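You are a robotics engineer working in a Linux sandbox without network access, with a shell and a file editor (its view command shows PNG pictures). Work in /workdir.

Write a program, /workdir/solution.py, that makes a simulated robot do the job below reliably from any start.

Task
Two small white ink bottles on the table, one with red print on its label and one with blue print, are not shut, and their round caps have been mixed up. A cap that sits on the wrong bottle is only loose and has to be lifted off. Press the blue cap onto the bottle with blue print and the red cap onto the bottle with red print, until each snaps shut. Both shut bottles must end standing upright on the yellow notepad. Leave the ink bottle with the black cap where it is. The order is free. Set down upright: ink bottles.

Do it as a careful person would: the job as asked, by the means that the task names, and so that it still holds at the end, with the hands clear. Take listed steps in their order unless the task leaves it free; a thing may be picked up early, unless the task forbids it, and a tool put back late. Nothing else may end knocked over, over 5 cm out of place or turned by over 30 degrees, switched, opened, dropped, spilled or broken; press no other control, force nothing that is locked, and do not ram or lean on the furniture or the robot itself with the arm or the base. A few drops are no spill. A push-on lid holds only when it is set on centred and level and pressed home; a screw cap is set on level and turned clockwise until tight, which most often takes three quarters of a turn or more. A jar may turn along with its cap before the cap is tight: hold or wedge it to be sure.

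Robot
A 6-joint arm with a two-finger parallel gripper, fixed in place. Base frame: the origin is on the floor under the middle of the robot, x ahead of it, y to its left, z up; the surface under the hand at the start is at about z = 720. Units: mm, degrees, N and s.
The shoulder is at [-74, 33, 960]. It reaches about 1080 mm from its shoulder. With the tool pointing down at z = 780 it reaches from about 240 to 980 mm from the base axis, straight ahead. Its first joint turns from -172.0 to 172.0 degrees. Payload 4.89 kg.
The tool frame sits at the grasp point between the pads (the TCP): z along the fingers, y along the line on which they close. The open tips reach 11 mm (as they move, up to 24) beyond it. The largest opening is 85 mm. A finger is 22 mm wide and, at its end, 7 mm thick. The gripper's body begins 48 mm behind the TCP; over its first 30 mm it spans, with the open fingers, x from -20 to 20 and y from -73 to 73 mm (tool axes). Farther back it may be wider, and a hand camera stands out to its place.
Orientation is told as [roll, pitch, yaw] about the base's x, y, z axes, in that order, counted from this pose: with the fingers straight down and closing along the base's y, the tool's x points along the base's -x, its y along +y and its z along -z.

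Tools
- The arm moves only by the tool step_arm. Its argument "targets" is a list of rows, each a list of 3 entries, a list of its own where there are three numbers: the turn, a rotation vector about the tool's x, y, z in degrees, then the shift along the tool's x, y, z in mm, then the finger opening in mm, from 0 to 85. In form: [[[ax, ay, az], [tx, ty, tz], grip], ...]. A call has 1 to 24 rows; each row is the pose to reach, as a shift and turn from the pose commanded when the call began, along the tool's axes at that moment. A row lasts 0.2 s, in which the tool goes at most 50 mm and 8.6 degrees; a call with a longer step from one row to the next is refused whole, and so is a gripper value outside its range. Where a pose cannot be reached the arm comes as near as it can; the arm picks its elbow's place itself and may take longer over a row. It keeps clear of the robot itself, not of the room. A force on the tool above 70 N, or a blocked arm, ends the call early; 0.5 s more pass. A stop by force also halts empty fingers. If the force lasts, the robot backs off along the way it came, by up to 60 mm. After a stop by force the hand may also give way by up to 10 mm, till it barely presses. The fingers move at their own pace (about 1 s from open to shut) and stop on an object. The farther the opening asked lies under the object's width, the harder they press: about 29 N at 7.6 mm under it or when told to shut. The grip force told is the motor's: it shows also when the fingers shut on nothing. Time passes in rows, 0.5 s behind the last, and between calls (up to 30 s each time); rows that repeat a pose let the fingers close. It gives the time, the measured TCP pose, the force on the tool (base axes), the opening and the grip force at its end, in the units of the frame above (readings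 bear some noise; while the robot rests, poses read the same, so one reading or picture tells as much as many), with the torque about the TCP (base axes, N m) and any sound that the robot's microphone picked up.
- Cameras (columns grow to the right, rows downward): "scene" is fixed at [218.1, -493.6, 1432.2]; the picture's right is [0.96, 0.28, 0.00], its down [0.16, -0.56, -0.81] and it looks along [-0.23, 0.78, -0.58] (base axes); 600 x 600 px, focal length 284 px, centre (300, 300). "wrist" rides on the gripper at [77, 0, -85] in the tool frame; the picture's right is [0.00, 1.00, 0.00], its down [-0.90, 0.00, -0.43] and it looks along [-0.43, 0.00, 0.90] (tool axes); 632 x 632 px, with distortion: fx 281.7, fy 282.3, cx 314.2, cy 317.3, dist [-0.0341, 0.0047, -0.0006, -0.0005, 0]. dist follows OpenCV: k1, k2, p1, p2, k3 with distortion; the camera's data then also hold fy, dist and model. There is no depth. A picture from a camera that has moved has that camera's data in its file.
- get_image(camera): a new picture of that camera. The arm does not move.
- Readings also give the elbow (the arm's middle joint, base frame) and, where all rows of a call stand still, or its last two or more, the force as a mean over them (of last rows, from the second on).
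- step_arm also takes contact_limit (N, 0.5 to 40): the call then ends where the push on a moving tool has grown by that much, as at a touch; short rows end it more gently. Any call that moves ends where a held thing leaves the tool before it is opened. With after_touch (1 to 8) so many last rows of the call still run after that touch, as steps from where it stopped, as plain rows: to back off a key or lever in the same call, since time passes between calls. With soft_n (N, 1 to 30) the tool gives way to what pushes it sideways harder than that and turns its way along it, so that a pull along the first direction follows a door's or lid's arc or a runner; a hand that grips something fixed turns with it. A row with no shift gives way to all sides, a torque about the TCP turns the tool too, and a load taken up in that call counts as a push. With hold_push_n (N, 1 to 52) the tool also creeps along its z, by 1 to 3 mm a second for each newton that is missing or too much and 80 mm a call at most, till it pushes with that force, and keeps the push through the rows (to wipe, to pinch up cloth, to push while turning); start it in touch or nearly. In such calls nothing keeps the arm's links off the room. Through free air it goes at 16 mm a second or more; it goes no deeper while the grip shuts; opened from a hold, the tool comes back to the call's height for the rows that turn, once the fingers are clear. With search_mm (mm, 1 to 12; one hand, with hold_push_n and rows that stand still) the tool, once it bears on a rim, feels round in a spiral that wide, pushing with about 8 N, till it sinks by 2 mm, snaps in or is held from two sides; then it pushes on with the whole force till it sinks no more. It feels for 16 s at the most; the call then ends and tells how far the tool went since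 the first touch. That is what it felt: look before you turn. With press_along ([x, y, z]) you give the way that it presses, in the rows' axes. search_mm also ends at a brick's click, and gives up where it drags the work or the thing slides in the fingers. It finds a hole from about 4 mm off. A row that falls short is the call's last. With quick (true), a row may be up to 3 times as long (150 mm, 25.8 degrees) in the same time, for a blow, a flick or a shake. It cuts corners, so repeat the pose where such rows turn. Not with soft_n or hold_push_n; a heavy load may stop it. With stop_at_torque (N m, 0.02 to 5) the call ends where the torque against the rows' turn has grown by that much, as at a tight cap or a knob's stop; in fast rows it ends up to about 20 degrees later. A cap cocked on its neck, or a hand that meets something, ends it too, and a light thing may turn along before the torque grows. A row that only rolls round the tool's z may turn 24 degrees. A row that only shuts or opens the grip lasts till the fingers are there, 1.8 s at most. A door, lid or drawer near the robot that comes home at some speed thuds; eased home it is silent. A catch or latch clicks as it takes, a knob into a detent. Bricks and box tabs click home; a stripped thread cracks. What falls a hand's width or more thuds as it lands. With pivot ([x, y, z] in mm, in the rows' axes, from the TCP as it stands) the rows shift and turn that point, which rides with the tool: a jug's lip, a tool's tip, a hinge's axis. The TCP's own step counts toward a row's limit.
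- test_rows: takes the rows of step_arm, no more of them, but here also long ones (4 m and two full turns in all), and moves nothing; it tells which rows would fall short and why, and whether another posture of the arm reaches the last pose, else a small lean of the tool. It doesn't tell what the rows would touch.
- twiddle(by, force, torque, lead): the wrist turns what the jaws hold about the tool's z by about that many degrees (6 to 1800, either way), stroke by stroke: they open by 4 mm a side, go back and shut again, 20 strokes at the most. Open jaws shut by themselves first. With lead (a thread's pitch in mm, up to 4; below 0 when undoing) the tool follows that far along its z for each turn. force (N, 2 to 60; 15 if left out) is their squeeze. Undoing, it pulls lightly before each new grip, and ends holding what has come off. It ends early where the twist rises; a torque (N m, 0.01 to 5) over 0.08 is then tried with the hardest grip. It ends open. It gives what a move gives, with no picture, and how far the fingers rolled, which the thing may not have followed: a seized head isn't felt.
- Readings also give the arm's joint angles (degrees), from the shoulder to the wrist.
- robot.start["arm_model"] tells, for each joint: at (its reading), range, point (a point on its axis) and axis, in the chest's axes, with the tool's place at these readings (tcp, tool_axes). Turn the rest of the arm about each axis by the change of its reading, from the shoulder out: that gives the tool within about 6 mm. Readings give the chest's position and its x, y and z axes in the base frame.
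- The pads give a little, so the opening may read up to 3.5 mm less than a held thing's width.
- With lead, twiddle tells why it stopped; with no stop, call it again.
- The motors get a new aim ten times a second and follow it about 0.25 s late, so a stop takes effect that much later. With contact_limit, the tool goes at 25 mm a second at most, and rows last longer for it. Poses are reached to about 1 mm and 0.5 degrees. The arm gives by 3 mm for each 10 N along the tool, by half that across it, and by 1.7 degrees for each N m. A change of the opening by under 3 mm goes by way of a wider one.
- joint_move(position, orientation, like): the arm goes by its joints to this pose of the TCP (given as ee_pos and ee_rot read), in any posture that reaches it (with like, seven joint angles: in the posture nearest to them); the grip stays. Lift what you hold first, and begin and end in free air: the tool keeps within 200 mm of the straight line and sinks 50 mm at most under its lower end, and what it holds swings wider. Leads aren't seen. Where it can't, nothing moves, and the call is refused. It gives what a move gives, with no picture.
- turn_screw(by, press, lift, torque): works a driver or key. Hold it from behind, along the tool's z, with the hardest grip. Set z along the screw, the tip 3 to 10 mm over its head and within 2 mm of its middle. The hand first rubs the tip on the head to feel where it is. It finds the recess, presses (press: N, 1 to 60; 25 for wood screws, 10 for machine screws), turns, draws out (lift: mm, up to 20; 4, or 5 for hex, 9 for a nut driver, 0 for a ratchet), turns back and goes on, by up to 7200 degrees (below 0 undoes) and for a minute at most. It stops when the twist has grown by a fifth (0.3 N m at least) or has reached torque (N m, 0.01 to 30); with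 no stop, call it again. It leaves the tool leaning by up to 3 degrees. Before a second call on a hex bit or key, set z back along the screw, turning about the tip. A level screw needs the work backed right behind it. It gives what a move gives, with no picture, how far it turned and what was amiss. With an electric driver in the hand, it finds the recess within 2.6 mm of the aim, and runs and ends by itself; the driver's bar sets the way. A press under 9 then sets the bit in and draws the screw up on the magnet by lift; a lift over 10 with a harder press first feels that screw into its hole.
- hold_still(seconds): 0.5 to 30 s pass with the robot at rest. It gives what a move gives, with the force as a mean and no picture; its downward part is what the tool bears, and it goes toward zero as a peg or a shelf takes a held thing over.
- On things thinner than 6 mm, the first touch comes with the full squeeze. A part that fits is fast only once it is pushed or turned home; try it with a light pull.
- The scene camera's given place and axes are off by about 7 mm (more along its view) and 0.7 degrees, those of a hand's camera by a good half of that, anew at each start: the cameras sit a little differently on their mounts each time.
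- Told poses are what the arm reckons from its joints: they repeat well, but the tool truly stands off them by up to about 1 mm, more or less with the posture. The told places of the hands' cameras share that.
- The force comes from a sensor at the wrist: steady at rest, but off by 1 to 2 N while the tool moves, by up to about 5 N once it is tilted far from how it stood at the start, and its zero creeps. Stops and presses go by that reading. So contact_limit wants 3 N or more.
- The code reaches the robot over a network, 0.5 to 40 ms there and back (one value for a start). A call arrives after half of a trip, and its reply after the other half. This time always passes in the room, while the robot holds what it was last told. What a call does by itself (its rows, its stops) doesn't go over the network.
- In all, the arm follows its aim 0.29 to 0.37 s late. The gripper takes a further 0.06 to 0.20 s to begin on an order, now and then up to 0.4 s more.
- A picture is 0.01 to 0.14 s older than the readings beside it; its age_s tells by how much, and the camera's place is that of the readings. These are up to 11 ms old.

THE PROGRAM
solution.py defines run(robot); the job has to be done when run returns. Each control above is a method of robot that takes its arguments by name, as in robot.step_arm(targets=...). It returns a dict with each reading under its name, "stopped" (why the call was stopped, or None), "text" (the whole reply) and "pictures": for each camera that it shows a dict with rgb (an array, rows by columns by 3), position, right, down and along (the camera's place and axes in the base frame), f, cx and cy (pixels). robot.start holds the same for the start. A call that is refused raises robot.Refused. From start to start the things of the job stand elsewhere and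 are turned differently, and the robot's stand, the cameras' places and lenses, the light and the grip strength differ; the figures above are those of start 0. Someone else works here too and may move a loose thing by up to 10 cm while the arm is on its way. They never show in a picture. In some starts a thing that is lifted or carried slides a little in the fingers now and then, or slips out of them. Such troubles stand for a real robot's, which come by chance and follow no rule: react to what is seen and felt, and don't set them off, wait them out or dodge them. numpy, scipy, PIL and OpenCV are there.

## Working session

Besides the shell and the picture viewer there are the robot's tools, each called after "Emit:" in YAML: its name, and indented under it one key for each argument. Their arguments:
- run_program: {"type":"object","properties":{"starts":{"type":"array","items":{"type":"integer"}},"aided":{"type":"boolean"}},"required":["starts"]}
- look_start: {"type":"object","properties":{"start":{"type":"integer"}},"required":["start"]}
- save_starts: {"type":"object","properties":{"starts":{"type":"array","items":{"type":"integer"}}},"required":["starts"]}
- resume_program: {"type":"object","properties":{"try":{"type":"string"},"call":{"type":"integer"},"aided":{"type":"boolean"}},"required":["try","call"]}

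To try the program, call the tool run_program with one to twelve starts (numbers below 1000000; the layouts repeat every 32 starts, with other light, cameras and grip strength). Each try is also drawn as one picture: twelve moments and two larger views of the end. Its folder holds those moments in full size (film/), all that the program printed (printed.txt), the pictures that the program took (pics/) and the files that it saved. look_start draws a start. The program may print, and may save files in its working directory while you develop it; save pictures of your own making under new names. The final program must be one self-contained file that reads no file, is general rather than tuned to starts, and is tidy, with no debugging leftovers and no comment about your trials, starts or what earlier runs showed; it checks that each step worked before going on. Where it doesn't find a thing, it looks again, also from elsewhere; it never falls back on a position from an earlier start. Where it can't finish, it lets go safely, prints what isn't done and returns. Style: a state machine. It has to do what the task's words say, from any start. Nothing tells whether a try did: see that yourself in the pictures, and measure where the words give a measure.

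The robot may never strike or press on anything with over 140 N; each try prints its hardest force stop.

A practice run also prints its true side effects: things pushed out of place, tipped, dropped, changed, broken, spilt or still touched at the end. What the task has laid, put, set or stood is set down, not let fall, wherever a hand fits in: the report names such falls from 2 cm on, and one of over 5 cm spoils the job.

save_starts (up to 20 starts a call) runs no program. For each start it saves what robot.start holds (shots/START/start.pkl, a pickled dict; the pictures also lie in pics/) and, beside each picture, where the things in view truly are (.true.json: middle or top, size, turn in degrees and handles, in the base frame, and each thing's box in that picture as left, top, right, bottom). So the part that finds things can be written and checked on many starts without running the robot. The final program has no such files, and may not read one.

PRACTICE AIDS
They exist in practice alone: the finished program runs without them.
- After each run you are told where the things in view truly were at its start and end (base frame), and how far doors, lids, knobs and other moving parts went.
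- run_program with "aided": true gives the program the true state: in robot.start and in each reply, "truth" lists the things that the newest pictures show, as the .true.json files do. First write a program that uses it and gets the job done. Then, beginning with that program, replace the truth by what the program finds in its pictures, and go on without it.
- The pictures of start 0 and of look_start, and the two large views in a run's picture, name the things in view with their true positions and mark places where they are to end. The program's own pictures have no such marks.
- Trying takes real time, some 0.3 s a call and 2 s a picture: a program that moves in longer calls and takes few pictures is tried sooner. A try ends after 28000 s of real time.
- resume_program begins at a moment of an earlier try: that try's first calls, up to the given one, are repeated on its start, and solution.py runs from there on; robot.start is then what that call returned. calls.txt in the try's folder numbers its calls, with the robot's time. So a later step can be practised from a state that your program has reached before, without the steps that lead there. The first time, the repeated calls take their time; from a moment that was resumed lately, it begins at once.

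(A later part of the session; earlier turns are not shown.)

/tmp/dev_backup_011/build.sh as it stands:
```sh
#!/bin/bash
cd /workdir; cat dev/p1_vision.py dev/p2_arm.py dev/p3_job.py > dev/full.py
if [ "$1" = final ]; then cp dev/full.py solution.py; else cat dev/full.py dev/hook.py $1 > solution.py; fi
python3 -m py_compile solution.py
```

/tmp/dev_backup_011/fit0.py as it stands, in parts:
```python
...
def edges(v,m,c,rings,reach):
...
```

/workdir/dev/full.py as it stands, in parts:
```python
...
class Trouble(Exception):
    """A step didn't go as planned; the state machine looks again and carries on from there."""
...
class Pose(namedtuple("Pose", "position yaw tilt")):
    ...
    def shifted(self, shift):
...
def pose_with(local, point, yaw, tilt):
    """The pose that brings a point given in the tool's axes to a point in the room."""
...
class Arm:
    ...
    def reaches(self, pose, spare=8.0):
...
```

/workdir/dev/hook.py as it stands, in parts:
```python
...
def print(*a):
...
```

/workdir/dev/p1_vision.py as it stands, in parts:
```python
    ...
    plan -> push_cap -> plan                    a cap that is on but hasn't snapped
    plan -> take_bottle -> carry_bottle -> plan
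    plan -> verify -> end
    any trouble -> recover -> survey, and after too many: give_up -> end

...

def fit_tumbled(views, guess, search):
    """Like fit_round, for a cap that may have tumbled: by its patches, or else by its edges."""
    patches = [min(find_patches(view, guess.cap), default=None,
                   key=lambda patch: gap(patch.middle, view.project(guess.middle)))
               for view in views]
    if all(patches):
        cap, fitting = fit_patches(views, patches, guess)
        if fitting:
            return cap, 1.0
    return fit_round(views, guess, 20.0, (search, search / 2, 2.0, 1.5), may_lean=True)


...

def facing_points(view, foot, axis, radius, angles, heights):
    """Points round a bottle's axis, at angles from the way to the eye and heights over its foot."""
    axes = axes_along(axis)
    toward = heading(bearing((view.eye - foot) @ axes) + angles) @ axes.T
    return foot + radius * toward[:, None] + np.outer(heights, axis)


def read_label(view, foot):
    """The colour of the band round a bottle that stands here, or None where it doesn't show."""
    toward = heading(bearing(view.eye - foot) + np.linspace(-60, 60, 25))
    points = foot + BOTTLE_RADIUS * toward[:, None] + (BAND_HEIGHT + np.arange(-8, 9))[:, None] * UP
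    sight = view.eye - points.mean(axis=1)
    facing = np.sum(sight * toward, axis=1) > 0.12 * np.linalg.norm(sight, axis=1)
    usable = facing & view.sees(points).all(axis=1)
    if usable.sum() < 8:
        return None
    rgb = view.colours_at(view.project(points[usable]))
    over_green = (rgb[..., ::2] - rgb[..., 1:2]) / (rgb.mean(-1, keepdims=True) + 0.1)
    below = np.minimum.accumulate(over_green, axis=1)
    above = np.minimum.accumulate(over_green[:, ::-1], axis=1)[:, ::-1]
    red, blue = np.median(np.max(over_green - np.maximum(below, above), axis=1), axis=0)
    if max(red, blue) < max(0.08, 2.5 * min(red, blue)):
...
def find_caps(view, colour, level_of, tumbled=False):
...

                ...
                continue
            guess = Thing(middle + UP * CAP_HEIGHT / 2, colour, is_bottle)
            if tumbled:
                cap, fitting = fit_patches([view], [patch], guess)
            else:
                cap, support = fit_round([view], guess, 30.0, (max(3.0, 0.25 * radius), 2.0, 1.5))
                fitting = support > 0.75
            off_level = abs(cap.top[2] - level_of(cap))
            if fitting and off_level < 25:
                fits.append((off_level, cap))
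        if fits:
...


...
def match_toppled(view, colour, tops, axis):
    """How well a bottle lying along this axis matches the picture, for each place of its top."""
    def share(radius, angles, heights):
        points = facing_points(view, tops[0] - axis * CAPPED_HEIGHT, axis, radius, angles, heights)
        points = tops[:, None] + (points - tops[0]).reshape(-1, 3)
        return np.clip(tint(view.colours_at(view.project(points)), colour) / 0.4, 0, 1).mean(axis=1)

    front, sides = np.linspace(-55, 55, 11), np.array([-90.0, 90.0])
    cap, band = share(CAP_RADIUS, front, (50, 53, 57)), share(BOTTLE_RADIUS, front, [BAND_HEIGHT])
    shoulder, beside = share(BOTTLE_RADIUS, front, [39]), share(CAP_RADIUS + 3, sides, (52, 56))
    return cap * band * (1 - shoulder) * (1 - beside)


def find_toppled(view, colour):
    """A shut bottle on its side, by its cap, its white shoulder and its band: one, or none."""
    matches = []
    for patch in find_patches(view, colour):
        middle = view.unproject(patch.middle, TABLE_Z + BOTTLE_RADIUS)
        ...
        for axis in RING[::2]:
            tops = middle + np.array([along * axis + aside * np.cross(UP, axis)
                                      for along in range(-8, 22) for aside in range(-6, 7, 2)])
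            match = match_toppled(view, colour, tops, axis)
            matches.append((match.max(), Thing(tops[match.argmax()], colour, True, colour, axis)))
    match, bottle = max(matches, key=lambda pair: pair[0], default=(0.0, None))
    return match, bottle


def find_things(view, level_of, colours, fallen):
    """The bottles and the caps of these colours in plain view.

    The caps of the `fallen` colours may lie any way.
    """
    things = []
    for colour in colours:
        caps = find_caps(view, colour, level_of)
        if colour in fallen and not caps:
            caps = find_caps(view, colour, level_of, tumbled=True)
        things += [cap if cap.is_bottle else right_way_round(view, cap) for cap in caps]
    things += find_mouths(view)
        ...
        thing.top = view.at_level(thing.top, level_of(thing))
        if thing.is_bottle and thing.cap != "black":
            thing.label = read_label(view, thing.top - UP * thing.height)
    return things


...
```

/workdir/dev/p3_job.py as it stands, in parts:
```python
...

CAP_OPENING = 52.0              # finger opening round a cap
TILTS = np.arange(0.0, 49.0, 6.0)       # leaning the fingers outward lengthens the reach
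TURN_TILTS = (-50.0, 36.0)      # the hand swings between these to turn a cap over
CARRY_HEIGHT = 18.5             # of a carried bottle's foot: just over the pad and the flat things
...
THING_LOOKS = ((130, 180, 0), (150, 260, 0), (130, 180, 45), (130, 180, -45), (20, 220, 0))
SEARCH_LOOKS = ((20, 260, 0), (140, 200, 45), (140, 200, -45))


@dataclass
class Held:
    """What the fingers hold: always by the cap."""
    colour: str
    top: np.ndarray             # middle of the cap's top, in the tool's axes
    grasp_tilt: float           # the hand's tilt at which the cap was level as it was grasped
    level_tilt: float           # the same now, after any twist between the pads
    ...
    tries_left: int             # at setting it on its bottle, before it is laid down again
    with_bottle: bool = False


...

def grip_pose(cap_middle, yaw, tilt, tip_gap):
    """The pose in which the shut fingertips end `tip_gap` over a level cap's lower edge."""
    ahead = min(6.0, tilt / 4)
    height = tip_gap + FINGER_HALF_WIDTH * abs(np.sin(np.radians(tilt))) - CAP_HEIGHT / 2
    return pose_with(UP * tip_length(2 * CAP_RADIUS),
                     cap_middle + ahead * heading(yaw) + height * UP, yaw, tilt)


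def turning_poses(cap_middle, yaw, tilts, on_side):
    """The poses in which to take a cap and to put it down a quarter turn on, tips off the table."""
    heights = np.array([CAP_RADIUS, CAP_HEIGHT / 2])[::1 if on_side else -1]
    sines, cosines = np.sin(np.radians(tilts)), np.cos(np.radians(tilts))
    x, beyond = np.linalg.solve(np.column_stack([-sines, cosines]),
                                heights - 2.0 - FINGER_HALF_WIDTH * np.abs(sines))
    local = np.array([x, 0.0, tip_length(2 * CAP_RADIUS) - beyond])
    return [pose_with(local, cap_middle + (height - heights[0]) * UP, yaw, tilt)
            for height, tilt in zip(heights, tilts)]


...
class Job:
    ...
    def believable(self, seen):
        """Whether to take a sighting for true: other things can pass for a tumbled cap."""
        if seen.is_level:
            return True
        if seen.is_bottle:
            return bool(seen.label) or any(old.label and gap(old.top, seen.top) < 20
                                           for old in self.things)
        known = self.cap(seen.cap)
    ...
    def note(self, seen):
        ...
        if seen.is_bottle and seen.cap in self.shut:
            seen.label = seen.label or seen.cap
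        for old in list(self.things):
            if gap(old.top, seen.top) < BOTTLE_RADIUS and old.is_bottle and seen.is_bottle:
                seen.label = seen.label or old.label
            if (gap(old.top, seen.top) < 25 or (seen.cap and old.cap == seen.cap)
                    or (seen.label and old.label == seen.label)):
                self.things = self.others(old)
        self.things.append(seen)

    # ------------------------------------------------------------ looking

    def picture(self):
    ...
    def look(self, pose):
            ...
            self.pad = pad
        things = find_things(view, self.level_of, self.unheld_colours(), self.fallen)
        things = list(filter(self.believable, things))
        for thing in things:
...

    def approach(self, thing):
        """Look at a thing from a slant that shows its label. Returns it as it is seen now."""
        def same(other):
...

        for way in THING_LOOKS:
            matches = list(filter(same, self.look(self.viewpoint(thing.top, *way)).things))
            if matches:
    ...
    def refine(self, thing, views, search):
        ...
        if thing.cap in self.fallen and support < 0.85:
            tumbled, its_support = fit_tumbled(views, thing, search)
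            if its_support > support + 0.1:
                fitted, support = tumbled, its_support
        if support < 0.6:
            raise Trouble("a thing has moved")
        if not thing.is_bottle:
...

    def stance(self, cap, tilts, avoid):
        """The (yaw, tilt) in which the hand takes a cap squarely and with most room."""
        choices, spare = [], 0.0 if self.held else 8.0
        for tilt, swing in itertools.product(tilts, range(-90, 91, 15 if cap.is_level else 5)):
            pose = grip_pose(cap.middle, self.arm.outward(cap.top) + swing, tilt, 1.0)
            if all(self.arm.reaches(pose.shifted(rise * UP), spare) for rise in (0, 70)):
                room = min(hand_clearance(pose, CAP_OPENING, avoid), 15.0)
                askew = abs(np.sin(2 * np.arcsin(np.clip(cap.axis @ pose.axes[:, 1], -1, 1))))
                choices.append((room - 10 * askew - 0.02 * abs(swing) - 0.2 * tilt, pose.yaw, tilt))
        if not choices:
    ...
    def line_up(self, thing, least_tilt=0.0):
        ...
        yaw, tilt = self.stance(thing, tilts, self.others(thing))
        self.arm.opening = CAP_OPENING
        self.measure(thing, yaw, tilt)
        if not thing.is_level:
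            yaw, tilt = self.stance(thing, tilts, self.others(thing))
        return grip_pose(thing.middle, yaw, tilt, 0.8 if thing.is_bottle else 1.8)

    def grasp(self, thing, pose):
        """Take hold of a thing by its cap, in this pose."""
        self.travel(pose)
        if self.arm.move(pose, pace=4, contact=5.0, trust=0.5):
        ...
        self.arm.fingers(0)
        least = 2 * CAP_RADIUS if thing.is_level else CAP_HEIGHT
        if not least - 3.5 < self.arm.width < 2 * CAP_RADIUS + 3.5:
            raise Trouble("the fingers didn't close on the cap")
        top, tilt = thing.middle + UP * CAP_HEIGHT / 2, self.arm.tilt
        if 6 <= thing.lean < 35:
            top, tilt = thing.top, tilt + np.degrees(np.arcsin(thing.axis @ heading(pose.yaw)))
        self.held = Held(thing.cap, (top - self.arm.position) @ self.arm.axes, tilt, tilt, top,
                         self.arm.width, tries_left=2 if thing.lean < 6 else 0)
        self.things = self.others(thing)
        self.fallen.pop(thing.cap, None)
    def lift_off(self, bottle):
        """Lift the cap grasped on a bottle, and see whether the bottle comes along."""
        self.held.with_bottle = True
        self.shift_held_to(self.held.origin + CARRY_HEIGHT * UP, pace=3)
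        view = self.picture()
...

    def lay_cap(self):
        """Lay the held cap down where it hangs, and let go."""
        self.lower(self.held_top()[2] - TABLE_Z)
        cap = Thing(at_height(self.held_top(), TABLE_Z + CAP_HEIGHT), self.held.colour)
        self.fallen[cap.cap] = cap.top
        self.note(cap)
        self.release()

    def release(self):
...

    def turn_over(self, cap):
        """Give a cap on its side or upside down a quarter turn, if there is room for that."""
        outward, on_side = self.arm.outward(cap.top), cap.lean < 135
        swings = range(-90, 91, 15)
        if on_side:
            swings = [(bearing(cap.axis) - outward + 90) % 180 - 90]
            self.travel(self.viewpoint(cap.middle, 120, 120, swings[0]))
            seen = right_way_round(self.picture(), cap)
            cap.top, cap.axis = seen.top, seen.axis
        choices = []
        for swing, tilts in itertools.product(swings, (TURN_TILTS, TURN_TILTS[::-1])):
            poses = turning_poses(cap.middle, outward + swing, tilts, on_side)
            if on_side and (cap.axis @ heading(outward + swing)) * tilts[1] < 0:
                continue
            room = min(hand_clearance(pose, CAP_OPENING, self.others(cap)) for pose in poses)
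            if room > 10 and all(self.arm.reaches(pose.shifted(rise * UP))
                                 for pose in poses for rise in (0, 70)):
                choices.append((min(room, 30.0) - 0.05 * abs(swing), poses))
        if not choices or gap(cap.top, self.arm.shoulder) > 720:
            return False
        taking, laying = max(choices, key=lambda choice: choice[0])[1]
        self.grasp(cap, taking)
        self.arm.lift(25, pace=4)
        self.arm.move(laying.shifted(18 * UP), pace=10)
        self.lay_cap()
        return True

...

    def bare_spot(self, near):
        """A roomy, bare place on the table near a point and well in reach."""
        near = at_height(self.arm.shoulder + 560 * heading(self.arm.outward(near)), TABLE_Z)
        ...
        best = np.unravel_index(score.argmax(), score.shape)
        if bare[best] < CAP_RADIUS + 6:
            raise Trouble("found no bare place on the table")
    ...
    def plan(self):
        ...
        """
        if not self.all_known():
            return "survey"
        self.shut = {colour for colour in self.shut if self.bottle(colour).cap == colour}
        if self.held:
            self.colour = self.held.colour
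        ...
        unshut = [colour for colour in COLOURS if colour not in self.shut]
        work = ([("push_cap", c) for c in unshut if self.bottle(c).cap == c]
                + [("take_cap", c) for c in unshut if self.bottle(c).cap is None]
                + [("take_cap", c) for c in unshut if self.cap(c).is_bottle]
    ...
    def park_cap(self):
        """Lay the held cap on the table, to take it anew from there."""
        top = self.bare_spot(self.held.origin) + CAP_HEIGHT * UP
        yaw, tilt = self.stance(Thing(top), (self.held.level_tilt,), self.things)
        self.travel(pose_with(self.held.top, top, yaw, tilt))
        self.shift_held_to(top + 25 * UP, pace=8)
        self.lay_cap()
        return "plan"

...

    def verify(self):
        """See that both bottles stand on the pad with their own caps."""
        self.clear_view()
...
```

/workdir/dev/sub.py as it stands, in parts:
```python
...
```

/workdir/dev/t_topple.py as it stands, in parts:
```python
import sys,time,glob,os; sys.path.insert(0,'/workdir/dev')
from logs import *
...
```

View /tmp/a.png

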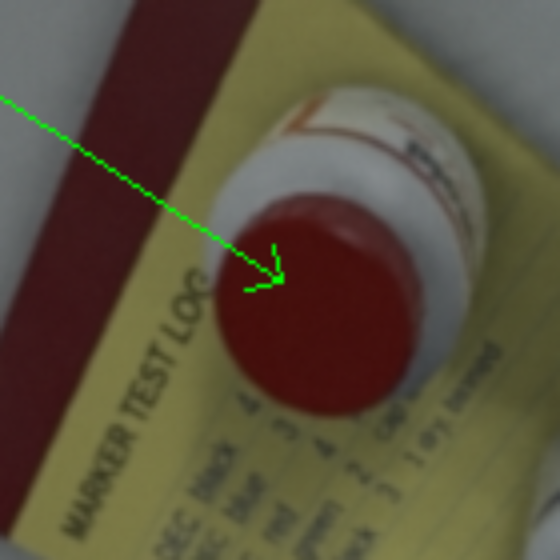

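```bash
cd /workdir/dev && cat > /tmp/e2.py <<'E'
import sys; sys.path.insert(0,'/workdir/dev')
from sub import sub
sub('/workdir/dev/p1_vision.py',[
('''    plan -> take_bottle -> carry_bottle -> plan
''','''    plan -> take_bottle -> carry_bottle -> plan
    plan -> raise_bottle -> survey              a shut bottle that has toppled
'''),
('''def fit_tumbled(views, guess, search):
    """Like fit_round, for a cap that may have tumbled: by its patches, or else by its edges."""
    patches = [min(find_patches(view, guess.cap), default=None,
                   key=lambda patch: gap(patch.middle, view.project(guess.middle)))
               for view in views]
    if all(patches):
        cap, fitting = fit_patches(views, patches, guess)
        if fitting:
            return cap, 1.0
    return fit_round(views, guess, 20.0, (search, search / 2, 2.0, 1.5), may_lean=True)
''','''def fit_tumbled(views, patches, guess, search):
    """Like fit_round, for a cap that may have tumbled: by its patches, or else by its edges."""
    if all(patches):
        cap, fitting = fit_patches(views, patches, guess)
        if fitting:
            return cap, 1.0
    return fit_round(views, guess, 10.0, (search, search / 2, 2.0, 1.5), may_lean=True)


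def patch_of(view, cap):
    return min(find_patches(view, cap.cap), default=None,
               key=lambda patch: gap(patch.middle, view.project(cap.middle)))
'''),
('''            guess = Thing(middle + UP * CAP_HEIGHT / 2, colour, is_bottle)
            if tumbled:
                cap, fitting = fit_patches([view], [patch], guess)
            else:
                cap, support = fit_round([view], guess, 30.0, (max(3.0, 0.25 * radius), 2.0, 1.5))
                fitting = support > 0.75
''','''            guess = Thing(middle + UP * CAP_HEIGHT / 2, colour, is_bottle)
            search = max(3.0, 0.25 * radius)
            if tumbled:
                cap, support = fit_tumbled([view], [patch], guess, search)
                fitting = support == 1.0 or (support > 0.6 and patch.thickness > radius)
            else:
                cap, support = fit_round([view], guess, 30.0, (search, 2.0, 1.5))
                fitting = support > 0.75
'''),
('''def facing_points(view, foot, axis, radius, angles, heights):
    """Points round a bottle's axis, at angles from the way to the eye and heights over its foot."""
    axes = axes_along(axis)
    toward = heading(bearing((view.eye - foot) @ axes) + angles) @ axes.T
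    return foot + radius * toward[:, None] + np.outer(heights, axis)


''',''),
('''    def share(radius, angles, heights):
        points = facing_points(view, tops[0] - axis * CAPPED_HEIGHT, axis, radius, angles, heights)
        points = tops[:, None] + (points - tops[0]).reshape(-1, 3)
        return np.clip(tint(view.colours_at(view.project(points)), colour) / 0.4, 0, 1).mean(axis=1)

    front, sides = np.linspace(-55, 55, 11), np.array([-90.0, 90.0])
    cap, band = share(CAP_RADIUS, front, (50, 53, 57)), share(BOTTLE_RADIUS, front, [BAND_HEIGHT])
    shoulder, beside = share(BOTTLE_RADIUS, front, [39]), share(CAP_RADIUS + 3, sides, (52, 56))
    return cap * band * (1 - shoulder) * (1 - beside)


def find_toppled(view, colour):
    """A shut bottle on its side, by its cap, its white shoulder and its band: one, or none."""
    matches = []
''','''    axes = axes_along(axis)
    to_eye = bearing((view.eye - tops[0]) @ axes)

    def coloured(radius, angles, *heights):
        shape = np.vstack([radius * heading(to_eye + angles) + (height - CAPPED_HEIGHT) * UP
                           for height in heights])
        rgb = view.colours_at(view.project(tops[:, None] + shape @ axes.T))
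        return np.clip(tint(rgb, colour) / 0.4, 0, 1).mean(axis=1)

    front, sides = np.linspace(-55, 55, 11), np.array([-90.0, 90.0])
    return (coloured(CAP_RADIUS, front, 50, 53, 57) * (1 - coloured(CAP_RADIUS + 3, sides, 52, 56))
            * coloured(BOTTLE_RADIUS, front, BAND_HEIGHT)
            * (1 - coloured(BOTTLE_RADIUS, front, BAND_HEIGHT - 5, BAND_HEIGHT + 5)))


def find_toppled(view, colour):
    """The shut bottle of this colour on its side, by its cap and its band; a list of one or none."""
    best, found = 0.4, []
'''),
('''            tops = middle + np.array([along * axis + aside * np.cross(UP, axis)
                                      for along in range(-8, 22) for aside in range(-6, 7, 2)])
            match = match_toppled(view, colour, tops, axis)
            matches.append((match.max(), Thing(tops[match.argmax()], colour, True, colour, axis)))
    match, bottle = max(matches, key=lambda pair: pair[0], default=(0.0, None))
    return match, bottle


def find_things(view, level_of, colours, fallen):
    """The bottles and the caps of these colours in plain view.

    The caps of the `fallen` colours may lie any way.
    """
    things = []
    for colour in colours:
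        caps = find_caps(view, colour, level_of)
        if colour in fallen and not caps:
            caps = find_caps(view, colour, level_of, tumbled=True)
''','''            tops = middle + np.mgrid[-8:22, -6:7:2].reshape(2, -1).T @ [axis, np.cross(UP, axis)]
            match = match_toppled(view, colour, tops, axis)
            if match.max() > best:
                best, found = match.max(), [Thing(tops[match.argmax()], colour, True, colour, axis)]
    return found


def label_of(view, bottle):
    """A bottle's colour. Where its cap leans, the bottle may lean too or stand straight."""
    brim = bottle.top - bottle.axis * CAP_HEIGHT
    return (read_label(view, at_height(brim, bottle.top[2] - bottle.height))
            or read_label(view, bottle.top - bottle.axis * bottle.height))


def find_things(view, level_of, colours, fallen, shut):
    """The bottles and the caps of these colours in plain view.

    The caps of the `fallen` colours may lie any way: along with their bottles, if those are `shut`.
    """
    things = []
    for colour in colours:
        caps = find_caps(view, colour, level_of)
        if colour in fallen and colour in shut and not any(cap.is_bottle for cap in caps):
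            caps = find_toppled(view, colour) or caps
        if colour in fallen and not caps:
            caps = find_caps(view, colour, level_of, tumbled=True)
'''),
('''        if thing.is_bottle and thing.cap != "black":
            thing.label = read_label(view, thing.top - UP * thing.height)
''','''        if thing.is_bottle and thing.cap != "black":
            thing.label = thing.label or label_of(view, thing)
'''),
])
sub('/workdir/dev/p3_job.py',[
('''CAP_OPENING = 52.0              # finger opening round a cap
''',''),
('''TURN_TILTS = (-50.0, 36.0)      # the hand swings between these to turn a cap over''',
 '''TURN_TILTS = (-50.0, 36.0)      # the hand swings between these to give a thing a quarter turn'''),
('''    """What the fingers hold: always by the cap."""
    colour: str
    top: np.ndarray             # middle of the cap's top, in the tool's axes
''','''    """What the fingers hold. A thing that isn't upright counts as a level cap in its place."""
    colour: str
    top: np.ndarray             # middle of the cap's top, in the tool's axes
'''),
('''def grip_pose(cap_middle, yaw, tilt, tip_gap):
    """The pose in which the shut fingertips end `tip_gap` over a level cap's lower edge."""
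    ahead = min(6.0, tilt / 4)
    height = tip_gap + FINGER_HALF_WIDTH * abs(np.sin(np.radians(tilt))) - CAP_HEIGHT / 2
    return pose_with(UP * tip_length(2 * CAP_RADIUS),
                     cap_middle + ahead * heading(yaw) + height * UP, yaw, tilt)


def turning_poses(cap_middle, yaw, tilts, on_side):
    """The poses in which to take a cap and to put it down a quarter turn on, tips off the table."""
    heights = np.array([CAP_RADIUS, CAP_HEIGHT / 2])[::1 if on_side else -1]
    sines, cosines = np.sin(np.radians(tilts)), np.cos(np.radians(tilts))
    x, beyond = np.linalg.solve(np.column_stack([-sines, cosines]),
                                heights - 2.0 - FINGER_HALF_WIDTH * np.abs(sines))
    local = np.array([x, 0.0, tip_length(2 * CAP_RADIUS) - beyond])
    return [pose_with(local, cap_middle + (height - heights[0]) * UP, yaw, tilt)
            for height, tilt in zip(heights, tilts)]
''','''def grip_pose(thing, yaw, tilt):
    """The pose in which to take a thing from above, the shut fingertips just off what is under it."""
    ahead, depth = min(6.0, tilt / 4), 13.0 if thing.has_toppled else 5.9 if thing.is_bottle else 4.9
    height = FINGER_HALF_WIDTH * abs(np.sin(np.radians(tilt))) - depth
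    return pose_with(UP * tip_length(2 * CAP_RADIUS),
                     thing.grip + ahead * heading(yaw) + height * UP, yaw, tilt)


def turning_poses(thing, yaw, tilts):
    """The poses in which to take a thing and put it down a quarter turn on, tips off the table."""
    lying, standing, tip_gap = CAP_RADIUS, CAP_HEIGHT / 2, 2.0
    if thing.is_bottle:
        lying, standing, tip_gap = BOTTLE_RADIUS, CAPPED_HEIGHT / 2, 7.0
    heights = np.array([lying, standing] if thing.lean < 135 else [standing, lying])
    sines, cosines = np.sin(np.radians(tilts)), np.cos(np.radians(tilts))
    x, beyond = np.linalg.solve(np.column_stack([-sines, cosines]),
                                heights - tip_gap - FINGER_HALF_WIDTH * np.abs(sines))
    local = np.array([x, 0.0, tip_length(2 * lying) - beyond])
    return [pose_with(local, thing.grip + (height - heights[0]) * UP, yaw, tilt)
            for height, tilt in zip(heights, tilts)]
'''),
('''        """Whether to take a sighting for true: other things can pass for a tumbled cap."""
        if seen.is_level:
            return True
''','''        """Whether to take a sighting for true: other things can pass for a tumbled cap."""
        if seen.cap in self.shut and not seen.is_bottle:
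            return False
        if seen.is_level:
            return True
'''),
('''            seen.label = seen.label or seen.cap
''','''            seen.label = seen.label or seen.cap
        if seen.label != seen.cap:
            self.shut.discard(seen.label)
'''),
('''        things = find_things(view, self.level_of, self.unheld_colours(), self.fallen)
''','''        things = find_things(view, self.level_of, self.unheld_colours(), self.fallen, self.shut)
'''),
('''    def approach(self, thing):
''','''    def approach(self, thing, ways=THING_LOOKS):
'''),
('''        for way in THING_LOOKS:
''','''        for way in ways:
'''),
('''SEARCH_LOOKS = ((20, 260, 0), (140, 200, 45), (140, 200, -45))
''','''SEARCH_LOOKS = ((20, 260, 0), (140, 200, 45), (140, 200, -45))
OVERHEAD_LOOKS = ((0, 170, 0), (60, 170, 70), (60, 170, -70), (20, 260, 0))
'''),
('''            tumbled, its_support = fit_tumbled(views, thing, search)
            if its_support > support + 0.1:
                fitted, support = tumbled, its_support
        if support < 0.6:
''','''            patches = [patch_of(view, thing) for view in views]
            tumbled, its_support = fit_tumbled(views, patches, thing, search)
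            if its_support > support + 0.1:
                fitted, support = tumbled, its_support
        if support < (0.5 if thing.cap in self.fallen else 0.6):
'''),
('''    def stance(self, cap, tilts, avoid):
        """The (yaw, tilt) in which the hand takes a cap squarely and with most room."""
        choices, spare = [], 0.0 if self.held else 8.0
        for tilt, swing in itertools.product(tilts, range(-90, 91, 15 if cap.is_level else 5)):
            pose = grip_pose(cap.middle, self.arm.outward(cap.top) + swing, tilt, 1.0)
            if all(self.arm.reaches(pose.shifted(rise * UP), spare) for rise in (0, 70)):
                room = min(hand_clearance(pose, CAP_OPENING, avoid), 15.0)
                askew = abs(np.sin(2 * np.arcsin(np.clip(cap.axis @ pose.axes[:, 1], -1, 1))))
''','''    def stance(self, thing, tilts, avoid):
        """The (yaw, tilt) in which the hand takes a thing squarely and with most room."""
        choices, spare = [], 0.0 if self.held else 8.0
        for tilt, swing in itertools.product(tilts, range(-90, 91, 15 if thing.is_level else 5)):
            pose = grip_pose(thing, self.arm.outward(thing.top) + swing, tilt)
            if all(self.arm.reaches(pose.shifted(rise * UP), spare) for rise in (0, 70)):
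                room = min(hand_clearance(pose, thing.opening, avoid), 15.0)
                askew = abs(np.sin(2 * np.arcsin(np.clip(thing.axis @ pose.axes[:, 1], -1, 1))))
'''),
('''        self.arm.opening = CAP_OPENING
        self.measure(thing, yaw, tilt)
''','''        self.arm.opening = thing.opening
        self.measure(thing, yaw, tilt)
'''),
('''        return grip_pose(thing.middle, yaw, tilt, 0.8 if thing.is_bottle else 1.8)
''','''        return grip_pose(thing, yaw, tilt)
'''),
('''        """Take hold of a thing by its cap, in this pose."""
''','''        """Take hold of a thing in this pose."""
'''),
('''        least = 2 * CAP_RADIUS if thing.is_level else CAP_HEIGHT
        if not least - 3.5 < self.arm.width < 2 * CAP_RADIUS + 3.5:
            raise Trouble("the fingers didn't close on the cap")
        top, tilt = thing.middle + UP * CAP_HEIGHT / 2, self.arm.tilt
''','''        least, most = 2 * CAP_RADIUS if thing.is_level else CAP_HEIGHT, 2 * CAP_RADIUS
        if thing.has_toppled:
            least, most = 2 * BOTTLE_RADIUS, CAPPED_HEIGHT
        if not least - 3.5 < self.arm.width < most + 3.5:
            raise Trouble("the fingers didn't close on the thing")
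        top, tilt = thing.grip + UP * CAP_HEIGHT / 2, self.arm.tilt
'''),
('''                         self.arm.width, tries_left=2 if thing.lean < 6 else 0)
''','''                         self.arm.width, 2 if thing.lean < 6 else 0, thing.is_bottle)
'''),
('''    with_bottle: bool = False
''','''    with_bottle: bool           # also while it isn't yet known whether the bottle comes along
'''),
('''        self.held.with_bottle = True
        self.shift_held_to''','''        self.shift_held_to'''),
('''    def lay_cap(self):
        """Lay the held cap down where it hangs, and let go."""
        self.lower(self.held_top()[2] - TABLE_Z)
        cap = Thing(at_height(self.held_top(), TABLE_Z + CAP_HEIGHT), self.held.colour)
        self.fallen[cap.cap] = cap.top
        self.note(cap)
        self.release()
''','''    def lay_down(self):
        """Put what is held on the table where it hangs, and let go."""
        self.lower(self.held_top()[2] - TABLE_Z)
        colour, top = self.held.colour, at_height(self.held_top(), TABLE_Z + CAP_HEIGHT)
        self.fallen[colour] = top
        if not self.held.with_bottle:
            self.note(Thing(top, colour))
        self.release()
'''),
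('''    def turn_over(self, cap):
        """Give a cap on its side or upside down a quarter turn, if there is room for that."""
        outward, on_side = self.arm.outward(cap.top), cap.lean < 135
        swings = range(-90, 91, 15)
        if on_side:
            swings = [(bearing(cap.axis) - outward + 90) % 180 - 90]
            self.travel(self.viewpoint(cap.middle, 120, 120, swings[0]))
            seen = right_way_round(self.picture(), cap)
            cap.top, cap.axis = seen.top, seen.axis
        choices = []
        for swing, tilts in itertools.product(swings, (TURN_TILTS, TURN_TILTS[::-1])):
            poses = turning_poses(cap.middle, outward + swing, tilts, on_side)
            if on_side and (cap.axis @ heading(outward + swing)) * tilts[1] < 0:
                continue
            room = min(hand_clearance(pose, CAP_OPENING, self.others(cap)) for pose in poses)
''','''    def turn_over(self, thing):
        """Give a thing on its side or upside down a quarter turn, if there is room for that."""
        outward, on_side = self.arm.outward(thing.top), thing.lean < 135
        swings = range(-90, 91, 15)
        if on_side:
            swings = [(bearing(thing.axis) - outward + 90) % 180 - 90]
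        if on_side and not thing.is_bottle:
            self.travel(self.viewpoint(thing.middle, 120, 120, swings[0]))
            seen = right_way_round(self.picture(), thing)
            thing.top, thing.axis = seen.top, seen.axis
        choices = []
        for swing, tilts in itertools.product(swings, (TURN_TILTS, TURN_TILTS[::-1])):
            poses = turning_poses(thing, outward + swing, tilts)
            if on_side and (thing.axis @ heading(outward + swing)) * tilts[1] < 0:
                continue
            room = min(hand_clearance(pose, thing.opening, self.others(thing)) for pose in poses)
'''),
('''        if not choices or gap(cap.top, self.arm.shoulder) > 720:''','''        if not choices or gap(thing.top, self.arm.shoulder) > 720:'''),
('''        self.grasp(cap, taking)
        self.arm.lift(25, pace=4)
        self.arm.move(laying.shifted(18 * UP), pace=10)
        self.lay_cap()
''','''        self.grasp(thing, taking)
        self.arm.lift(25, pace=4)
        self.arm.move(laying.shifted(18 * UP), pace=10)
        self.lay_down()
'''),
('''        self.shift_held_to(top + 25 * UP, pace=8)
        self.lay_cap()
''','''        self.shift_held_to(top + 25 * UP, pace=8)
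        self.lay_down()
'''),
('''        self.shut = {colour for colour in self.shut if self.bottle(colour).cap == colour}
''',''),
('''        work = ([("push_cap", c) for c in unshut if self.bottle(c).cap == c]
''','''        work = ([("raise_bottle", c) for c in shut if self.bottle(c).has_toppled]
                + [("push_cap", c) for c in unshut if self.bottle(c).cap == c]
'''),
('''        if not self.all_known():
            return "survey"
        self.spot = bottle.top''','''        if bottle.has_toppled or not self.all_known():
            return "plan"
        self.spot = bottle.top'''),
('''    def verify(self):
''','''    def raise_bottle(self):
        """Stand a toppled bottle up, or first lay it down where there is room for that."""
        self.clear_view()
        spot = self.bare_spot(self.bottle(self.colour).top, BOTTLE_RADIUS + 20)
        if not self.all_known():
            return "survey"
        bottle = self.approach(self.bottle(self.colour), OVERHEAD_LOOKS)
        if not bottle.has_toppled:
            return "plan"
        if not (self.pad.margin(bottle.grip) < -50 and self.turn_over(bottle)):
            self.grasp(bottle, grip_pose(bottle, *self.stance(bottle, TILTS, self.others(bottle))))
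            self.arm.lift(CARRY_HEIGHT, pace=3)
            self.carry_to(spot + (BOTTLE_RADIUS + CAP_HEIGHT / 2) * UP)
            self.lay_down()
        return "survey"

    def verify(self):
'''),
('''    def bare_spot(self, near):
''','''    def bare_spot(self, near, radius):
'''),
('''        if bare[best] < CAP_RADIUS + 6:''','''        if bare[best] < radius:'''),
('''self.bare_spot(self.held.origin) + CAP_HEIGHT''','''self.bare_spot(self.held.origin, CAP_RADIUS + 6) + CAP_HEIGHT'''),
])
E
python3 /tmp/e2.py && ./build.sh && awk 'length>100{print FILENAME": "FNR}' p?_*.py; grep -n 'CAP_OPENING\|lay_cap' p*.py x_*.py hook.py
cat > x_topple.py <<'E'

_orig_carry=Job.carry_bottle
_dropped=set()
def _carry(self):
    if self.colour in _dropped: return _orig_carry(self)
    _dropped.add(self.colour)
    rng=np.random.default_rng(int(abs(self.robot.start['pictures']['wrist']['rgb'][::7,::7].astype(int).sum()))+len(_dropped))
    a,b=self.held.origin,self.spot
    for _ in range(300):
        p=a+(b-a)*rng.uniform(0.1,1); yaw=self.arm.outward(p)+rng.uniform(-90,90); tilt=self.held.level_tilt+rng.choice([-52,52])
        pose=pose_with(self.held.top,at_height(p,TABLE_Z+8+62),yaw,tilt)
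        if abs(tilt)<56 and self.arm.reaches(pose) and self.arm.reaches(pose.shifted(60*UP)) and all(gap(p,t.top)>95 for t in self.things) and hand_clearance(pose,60,self.things)>5: break
    else: print('DROP none'); return _orig_carry(self)
    print('DROP topple',p,yaw,tilt)
    self.carry_to(p); self.arm.move(pose.shifted(35*UP),pace=10); self.arm.move(pose.shifted((14 if tilt>30 else 0)*UP),pace=5)
    self.arm.fingers(50); self.arm.settle(); self.arm.lift(50); self.arm.fingers(0)
    raise Trouble('test drop')
Job.carry_bottle=_carry
E
```

```text
p1_vision.py: 511
p3_job.py: 44
p3_job.py: 45
x_flip.py:13:    job.arm.opening=CAP_OPENING
```

```bash
cd /workdir/dev && cat > /tmp/e3.py <<'E'
import sys; sys.path.insert(0,'/workdir/dev')
from sub import sub
sub('/workdir/dev/p1_vision.py',[
('''"""The shut bottle of this colour on its side, by its cap and its band; a list of one or none."""''',
 '''"""The shut bottle of this colour on its side, by its cap and band: a list of one or none."""'''),
])
sub('/workdir/dev/p3_job.py',[
('''    """The pose in which to take a thing from above, the shut fingertips just off what is under it."""
    ahead, depth = min(6.0, tilt / 4), 13.0 if thing.has_toppled else 5.9 if thing.is_bottle else 4.9
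    height = FINGER_HALF_WIDTH * abs(np.sin(np.radians(tilt))) - depth
''','''    """The pose in which to take a thing from above; the fingertips end short of what is below."""
    depth = CAP_HEIGHT / 2 - (0.8 if thing.is_bottle else 1.8)
    if thing.has_toppled:
        depth = BOTTLE_RADIUS - 9.0
    ahead, height = min(6.0, tilt / 4), FINGER_HALF_WIDTH * abs(np.sin(np.radians(tilt))) - depth
'''),
('''        if seen.label != seen.cap:
            self.shut.discard(seen.label)
''',''),
('''                self.things = self.others(old)
        self.things.append(seen)
''','''                self.things = self.others(old)
        self.things.append(seen)
        if seen.label != seen.cap:
            self.shut.discard(seen.label)
'''),
])
E
python3 /tmp/e3.py && ./build.sh dev/x_topple.py && awk 'length>100{print FILENAME": "FNR}' p?_*.py
```

```text
(no output)
```

Emit:
run_program:
  starts: [22,9,12,30]
  aided: true

```text
start 22: the program ran to its end; ended at 350 s after 258 calls; force stops 0; side effects: none; picture: runs/026_start22/film.png
truly, at the start (base frame, mm): ink refill pot middle [179.0, 676.0, 748.0], turned -18.0 degrees; ink refill pot middle [200.0, 582.0, 748.0], turned 0.0 degrees; test log pad middle [106.0, 838.0, 724.0], turned 13.0 degrees; refill pot cap middle [200.0, 582.0, 772.0], turned 0.0 degrees; ruler middle [-190.0, 638.0, 721.0], turned 2.0 degrees
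truly, at the end (base frame, mm): ink refill pot middle [87.0, 854.0, 756.0], turned 43.0 degrees; ink refill pot middle [133.0, 792.0, 756.0], turned -71.0 degrees; test log pad middle [106.0, 838.0, 724.0], turned 13.0 degrees; refill pot cap middle [133.0, 792.0, 780.0], turned -67.0 degrees; refill pot cap middle [87.0, 854.0, 780.0], turned 65.0 degrees; marker cap middle [85.0, 1046.0, 846.0], turned 46.0 degrees; marker cap middle [97.0, 1060.0, 848.0], turned 41.0 degrees; marker cap middle [80.0, 1065.0, 848.0], turned 21.0 degrees; marker middle [70.0, 1054.0, 794.0], turned 46.0 degrees; marker middle [83.0, 1064.0, 794.0], turned 41.0 degrees; marker middle [68.0, 1071.0, 795.0], turned 21.0 degrees; pen cup middle [71.0, 1069.0, 773.0], turned 0.0 degrees; paper strip middle [-176.0, 881.0, 724.0], its own corners [[-222.0, 732.0, 720.0], [-129.0, 733.0, 738.0], [-132.0, 1030.0, 733.0], [-226.0, 1029.0, 720.0]], 100% lying open; refill pot cap middle [410.0, 592.0, 772.0], turned 0.0 degrees; ruler middle [-190.0, 638.0, 721.0], turned 2.0 degrees; ink refill pot middle [410.0, 592.0, 748.0], turned 0.0 degrees
Both bottles are shut and stand on the notepad.
cpu 18 visits {'survey': 3, 'calibrate': 1, 'plan': 10, 'take_cap': 2, 'set_cap': 2, 'press_cap': 2, 'push_cap': 1, 'take_bottle': 4, 'carry_bottle': 4, 'recover': 2, 'verify': 1}

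start 9: the program ran to its end; ended at 351 s after 259 calls; force stops 0; side effects: none; picture: runs/026_start9/film.png
truly, at the start (base frame, mm): ink refill pot middle [108.0, 796.0, 748.0], turned 73.0 degrees; ink refill pot middle [264.0, 700.0, 748.0], turned 0.0 degrees; test log pad middle [371.0, 961.0, 724.0], turned -145.0 degrees; refill pot cap middle [264.0, 700.0, 772.0], turned 0.0 degrees; ruler middle [-90.0, 688.0, 721.0], turned 2.0 degrees
truly, at the end (base frame, mm): ink refill pot middle [330.0, 963.0, 756.0], turned 137.0 degrees; ink refill pot middle [367.0, 893.0, 756.0], turned 91.0 degrees; test log pad middle [371.0, 961.0, 724.0], turned -145.0 degrees; refill pot cap middle [367.0, 893.0, 780.0], turned 85.0 degrees; refill pot cap middle [330.0, 963.0, 780.0], turned 77.0 degrees; marker cap middle [185.0, 1096.0, 846.0], turned 46.0 degrees; marker cap middle [197.0, 1110.0, 848.0], turned 41.0 degrees; marker cap middle [195.0, 1126.0, 848.0], turned -71.0 degrees; marker cap middle [180.0, 1115.0, 848.0], turned 21.0 degrees; marker middle [183.0, 1114.0, 794.0], turned 41.0 degrees; marker middle [170.0, 1104.0, 794.0], turned 46.0 degrees; refill pot cap middle [474.0, 710.0, 772.0], turned 0.0 degrees; pen cup middle [171.0, 1119.0, 773.0], turned 0.0 degrees; ink refill pot middle [474.0, 710.0, 748.0], turned 0.0 degrees
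Both bottles are shut and stand on the notepad.
cpu 23 visits {'survey': 4, 'calibrate': 1, 'plan': 10, 'take_cap': 2, 'set_cap': 2, 'press_cap': 2, 'take_bottle': 5, 'carry_bottle': 4, 'recover': 3, 'verify': 1}

start 12: the program ran to its end; ended at 328 s after 235 calls; force stops 0; side effects: none; picture: runs/026_start12/film.png
truly, at the start (base frame, mm): ink refill pot middle [436.0, 485.0, 748.0], turned 94.0 degrees; ink refill pot middle [513.0, 231.0, 748.0], turned -45.0 degrees; test log pad middle [631.0, 565.0, 724.0], turned -104.0 degrees; refill pot cap middle [669.0, 89.0, 772.0], turned -45.0 degrees; refill pot cap middle [513.0, 231.0, 772.0], turned -45.0 degrees; ink refill pot middle [669.0, 89.0, 748.0], turned -45.0 degrees; refill pot cap middle [686.0, 262.0, 727.0], turned -45.0 degrees
truly, at the end (base frame, mm): ink refill pot middle [650.0, 538.0, 756.0], turned 140.0 degrees; ink refill pot middle [589.0, 586.0, 756.0], turned 45.0 degrees; test log pad middle [631.0, 565.0, 724.0], turned -104.0 degrees; refill pot cap middle [589.0, 586.0, 780.0], turned 49.0 degrees; refill pot cap middle [650.0, 538.0, 780.0], turned 26.0 degrees; marker cap middle [764.0, 644.0, 846.0], turned 1.0 degrees; marker cap middle [782.0, 646.0, 848.0], turned -4.0 degrees; marker cap middle [774.0, 662.0, 848.0], turned -24.0 degrees; marker cap middle [793.0, 659.0, 848.0], turned -116.0 degrees; marker middle [759.0, 661.0, 794.0], turned 1.0 degrees; marker middle [775.0, 659.0, 794.0], turned -4.0 degrees; marker middle [770.0, 675.0, 795.0], turned -24.0 degrees; pen cup middle [770.0, 671.0, 773.0], turned -45.0 degrees; paper strip middle [463.0, 712.0, 724.0], its own corners [[325.0, 639.0, 720.0], [392.0, 574.0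, 738.0], [600.0, 786.0, 733.0], [532.0, 852.0, 720.0]], 100% lying open; ruler middle [281.0, 550.0, 721.0], turned -43.0 degrees; edge clip middle [550.0, 915.0, 711.0], turned -45.0 degrees
Both bottles are shut and stand on the notepad.
cpu 19 visits {'survey': 3, 'calibrate': 1, 'plan': 9, 'take_cap': 2, 'set_cap': 2, 'press_cap': 2, 'take_bottle': 4, 'carry_bottle': 4, 'recover': 2, 'verify': 1}

start 30: the program ran to its end; ended at 323 s after 235 calls; force stops 0; side effects: none; picture: runs/026_start30/film.png
truly, at the start (base frame, mm): ink refill pot middle [254.0, 619.0, 748.0], turned 116.0 degrees; ink refill pot middle [300.0, 496.0, 748.0], turned 0.0 degrees; test log pad middle [207.0, 864.0, 724.0], turned -170.0 degrees; ruler middle [-90.0, 638.0, 721.0], turned 2.0 degrees; marker cap middle [-368.0, 628.0, 732.0], turned -92.0 degrees; marker cap middle [-368.0, 691.0, 732.0], turned 92.0 degrees; marker middle [-417.0, 658.0, 731.0], turned 88.0 degrees; marker middle [-423.0, 628.0, 731.0], turned -92.0 degrees; tray of untested markers middle [-420.0, 675.0, 727.0], turned 0.0 degrees
truly, at the end (base frame, mm): ink refill pot middle [182.0, 853.0, 756.0], turned -165.0 degrees; ink refill pot middle [250.0, 821.0, 756.0], turned 111.0 degrees; test log pad middle [207.0, 864.0, 724.0], turned -170.0 degrees; refill pot cap middle [182.0, 853.0, 780.0], turned 87.0 degrees; refill pot cap middle [250.0, 821.0, 780.0], turned 107.0 degrees; marker cap middle [185.0, 1046.0, 846.0], turned 46.0 degrees; marker cap middle [197.0, 1060.0, 848.0], turned 41.0 degrees; marker cap middle [180.0, 1065.0, 848.0], turned 21.0 degrees; marker cap middle [195.0, 1076.0, 848.0], turned -71.0 degrees; marker middle [170.0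, 1054.0, 794.0], turned 46.0 degrees; marker middle [183.0, 1064.0, 794.0], turned 41.0 degrees; marker middle [168.0, 1071.0, 795.0], turned 21.0 degrees; pen cup middle [171.0, 1069.0, 773.0], turned 0.0 degrees; paper strip middle [-76.0, 881.0, 724.0], its own corners [[-122.0, 732.0, 720.0], [-29.0, 733.0, 738.0], [-32.0, 1030.0, 733.0], [-126.0, 1029.0, 720.0]], 100% lying open
Both bottles are shut and stand on the notepad.
cpu 20 visits {'survey': 3, 'calibrate': 1, 'plan': 9, 'take_cap': 2, 'set_cap': 2, 'press_cap': 2, 'take_bottle': 4, 'carry_bottle': 4, 'recover': 2, 'verify': 1}
```

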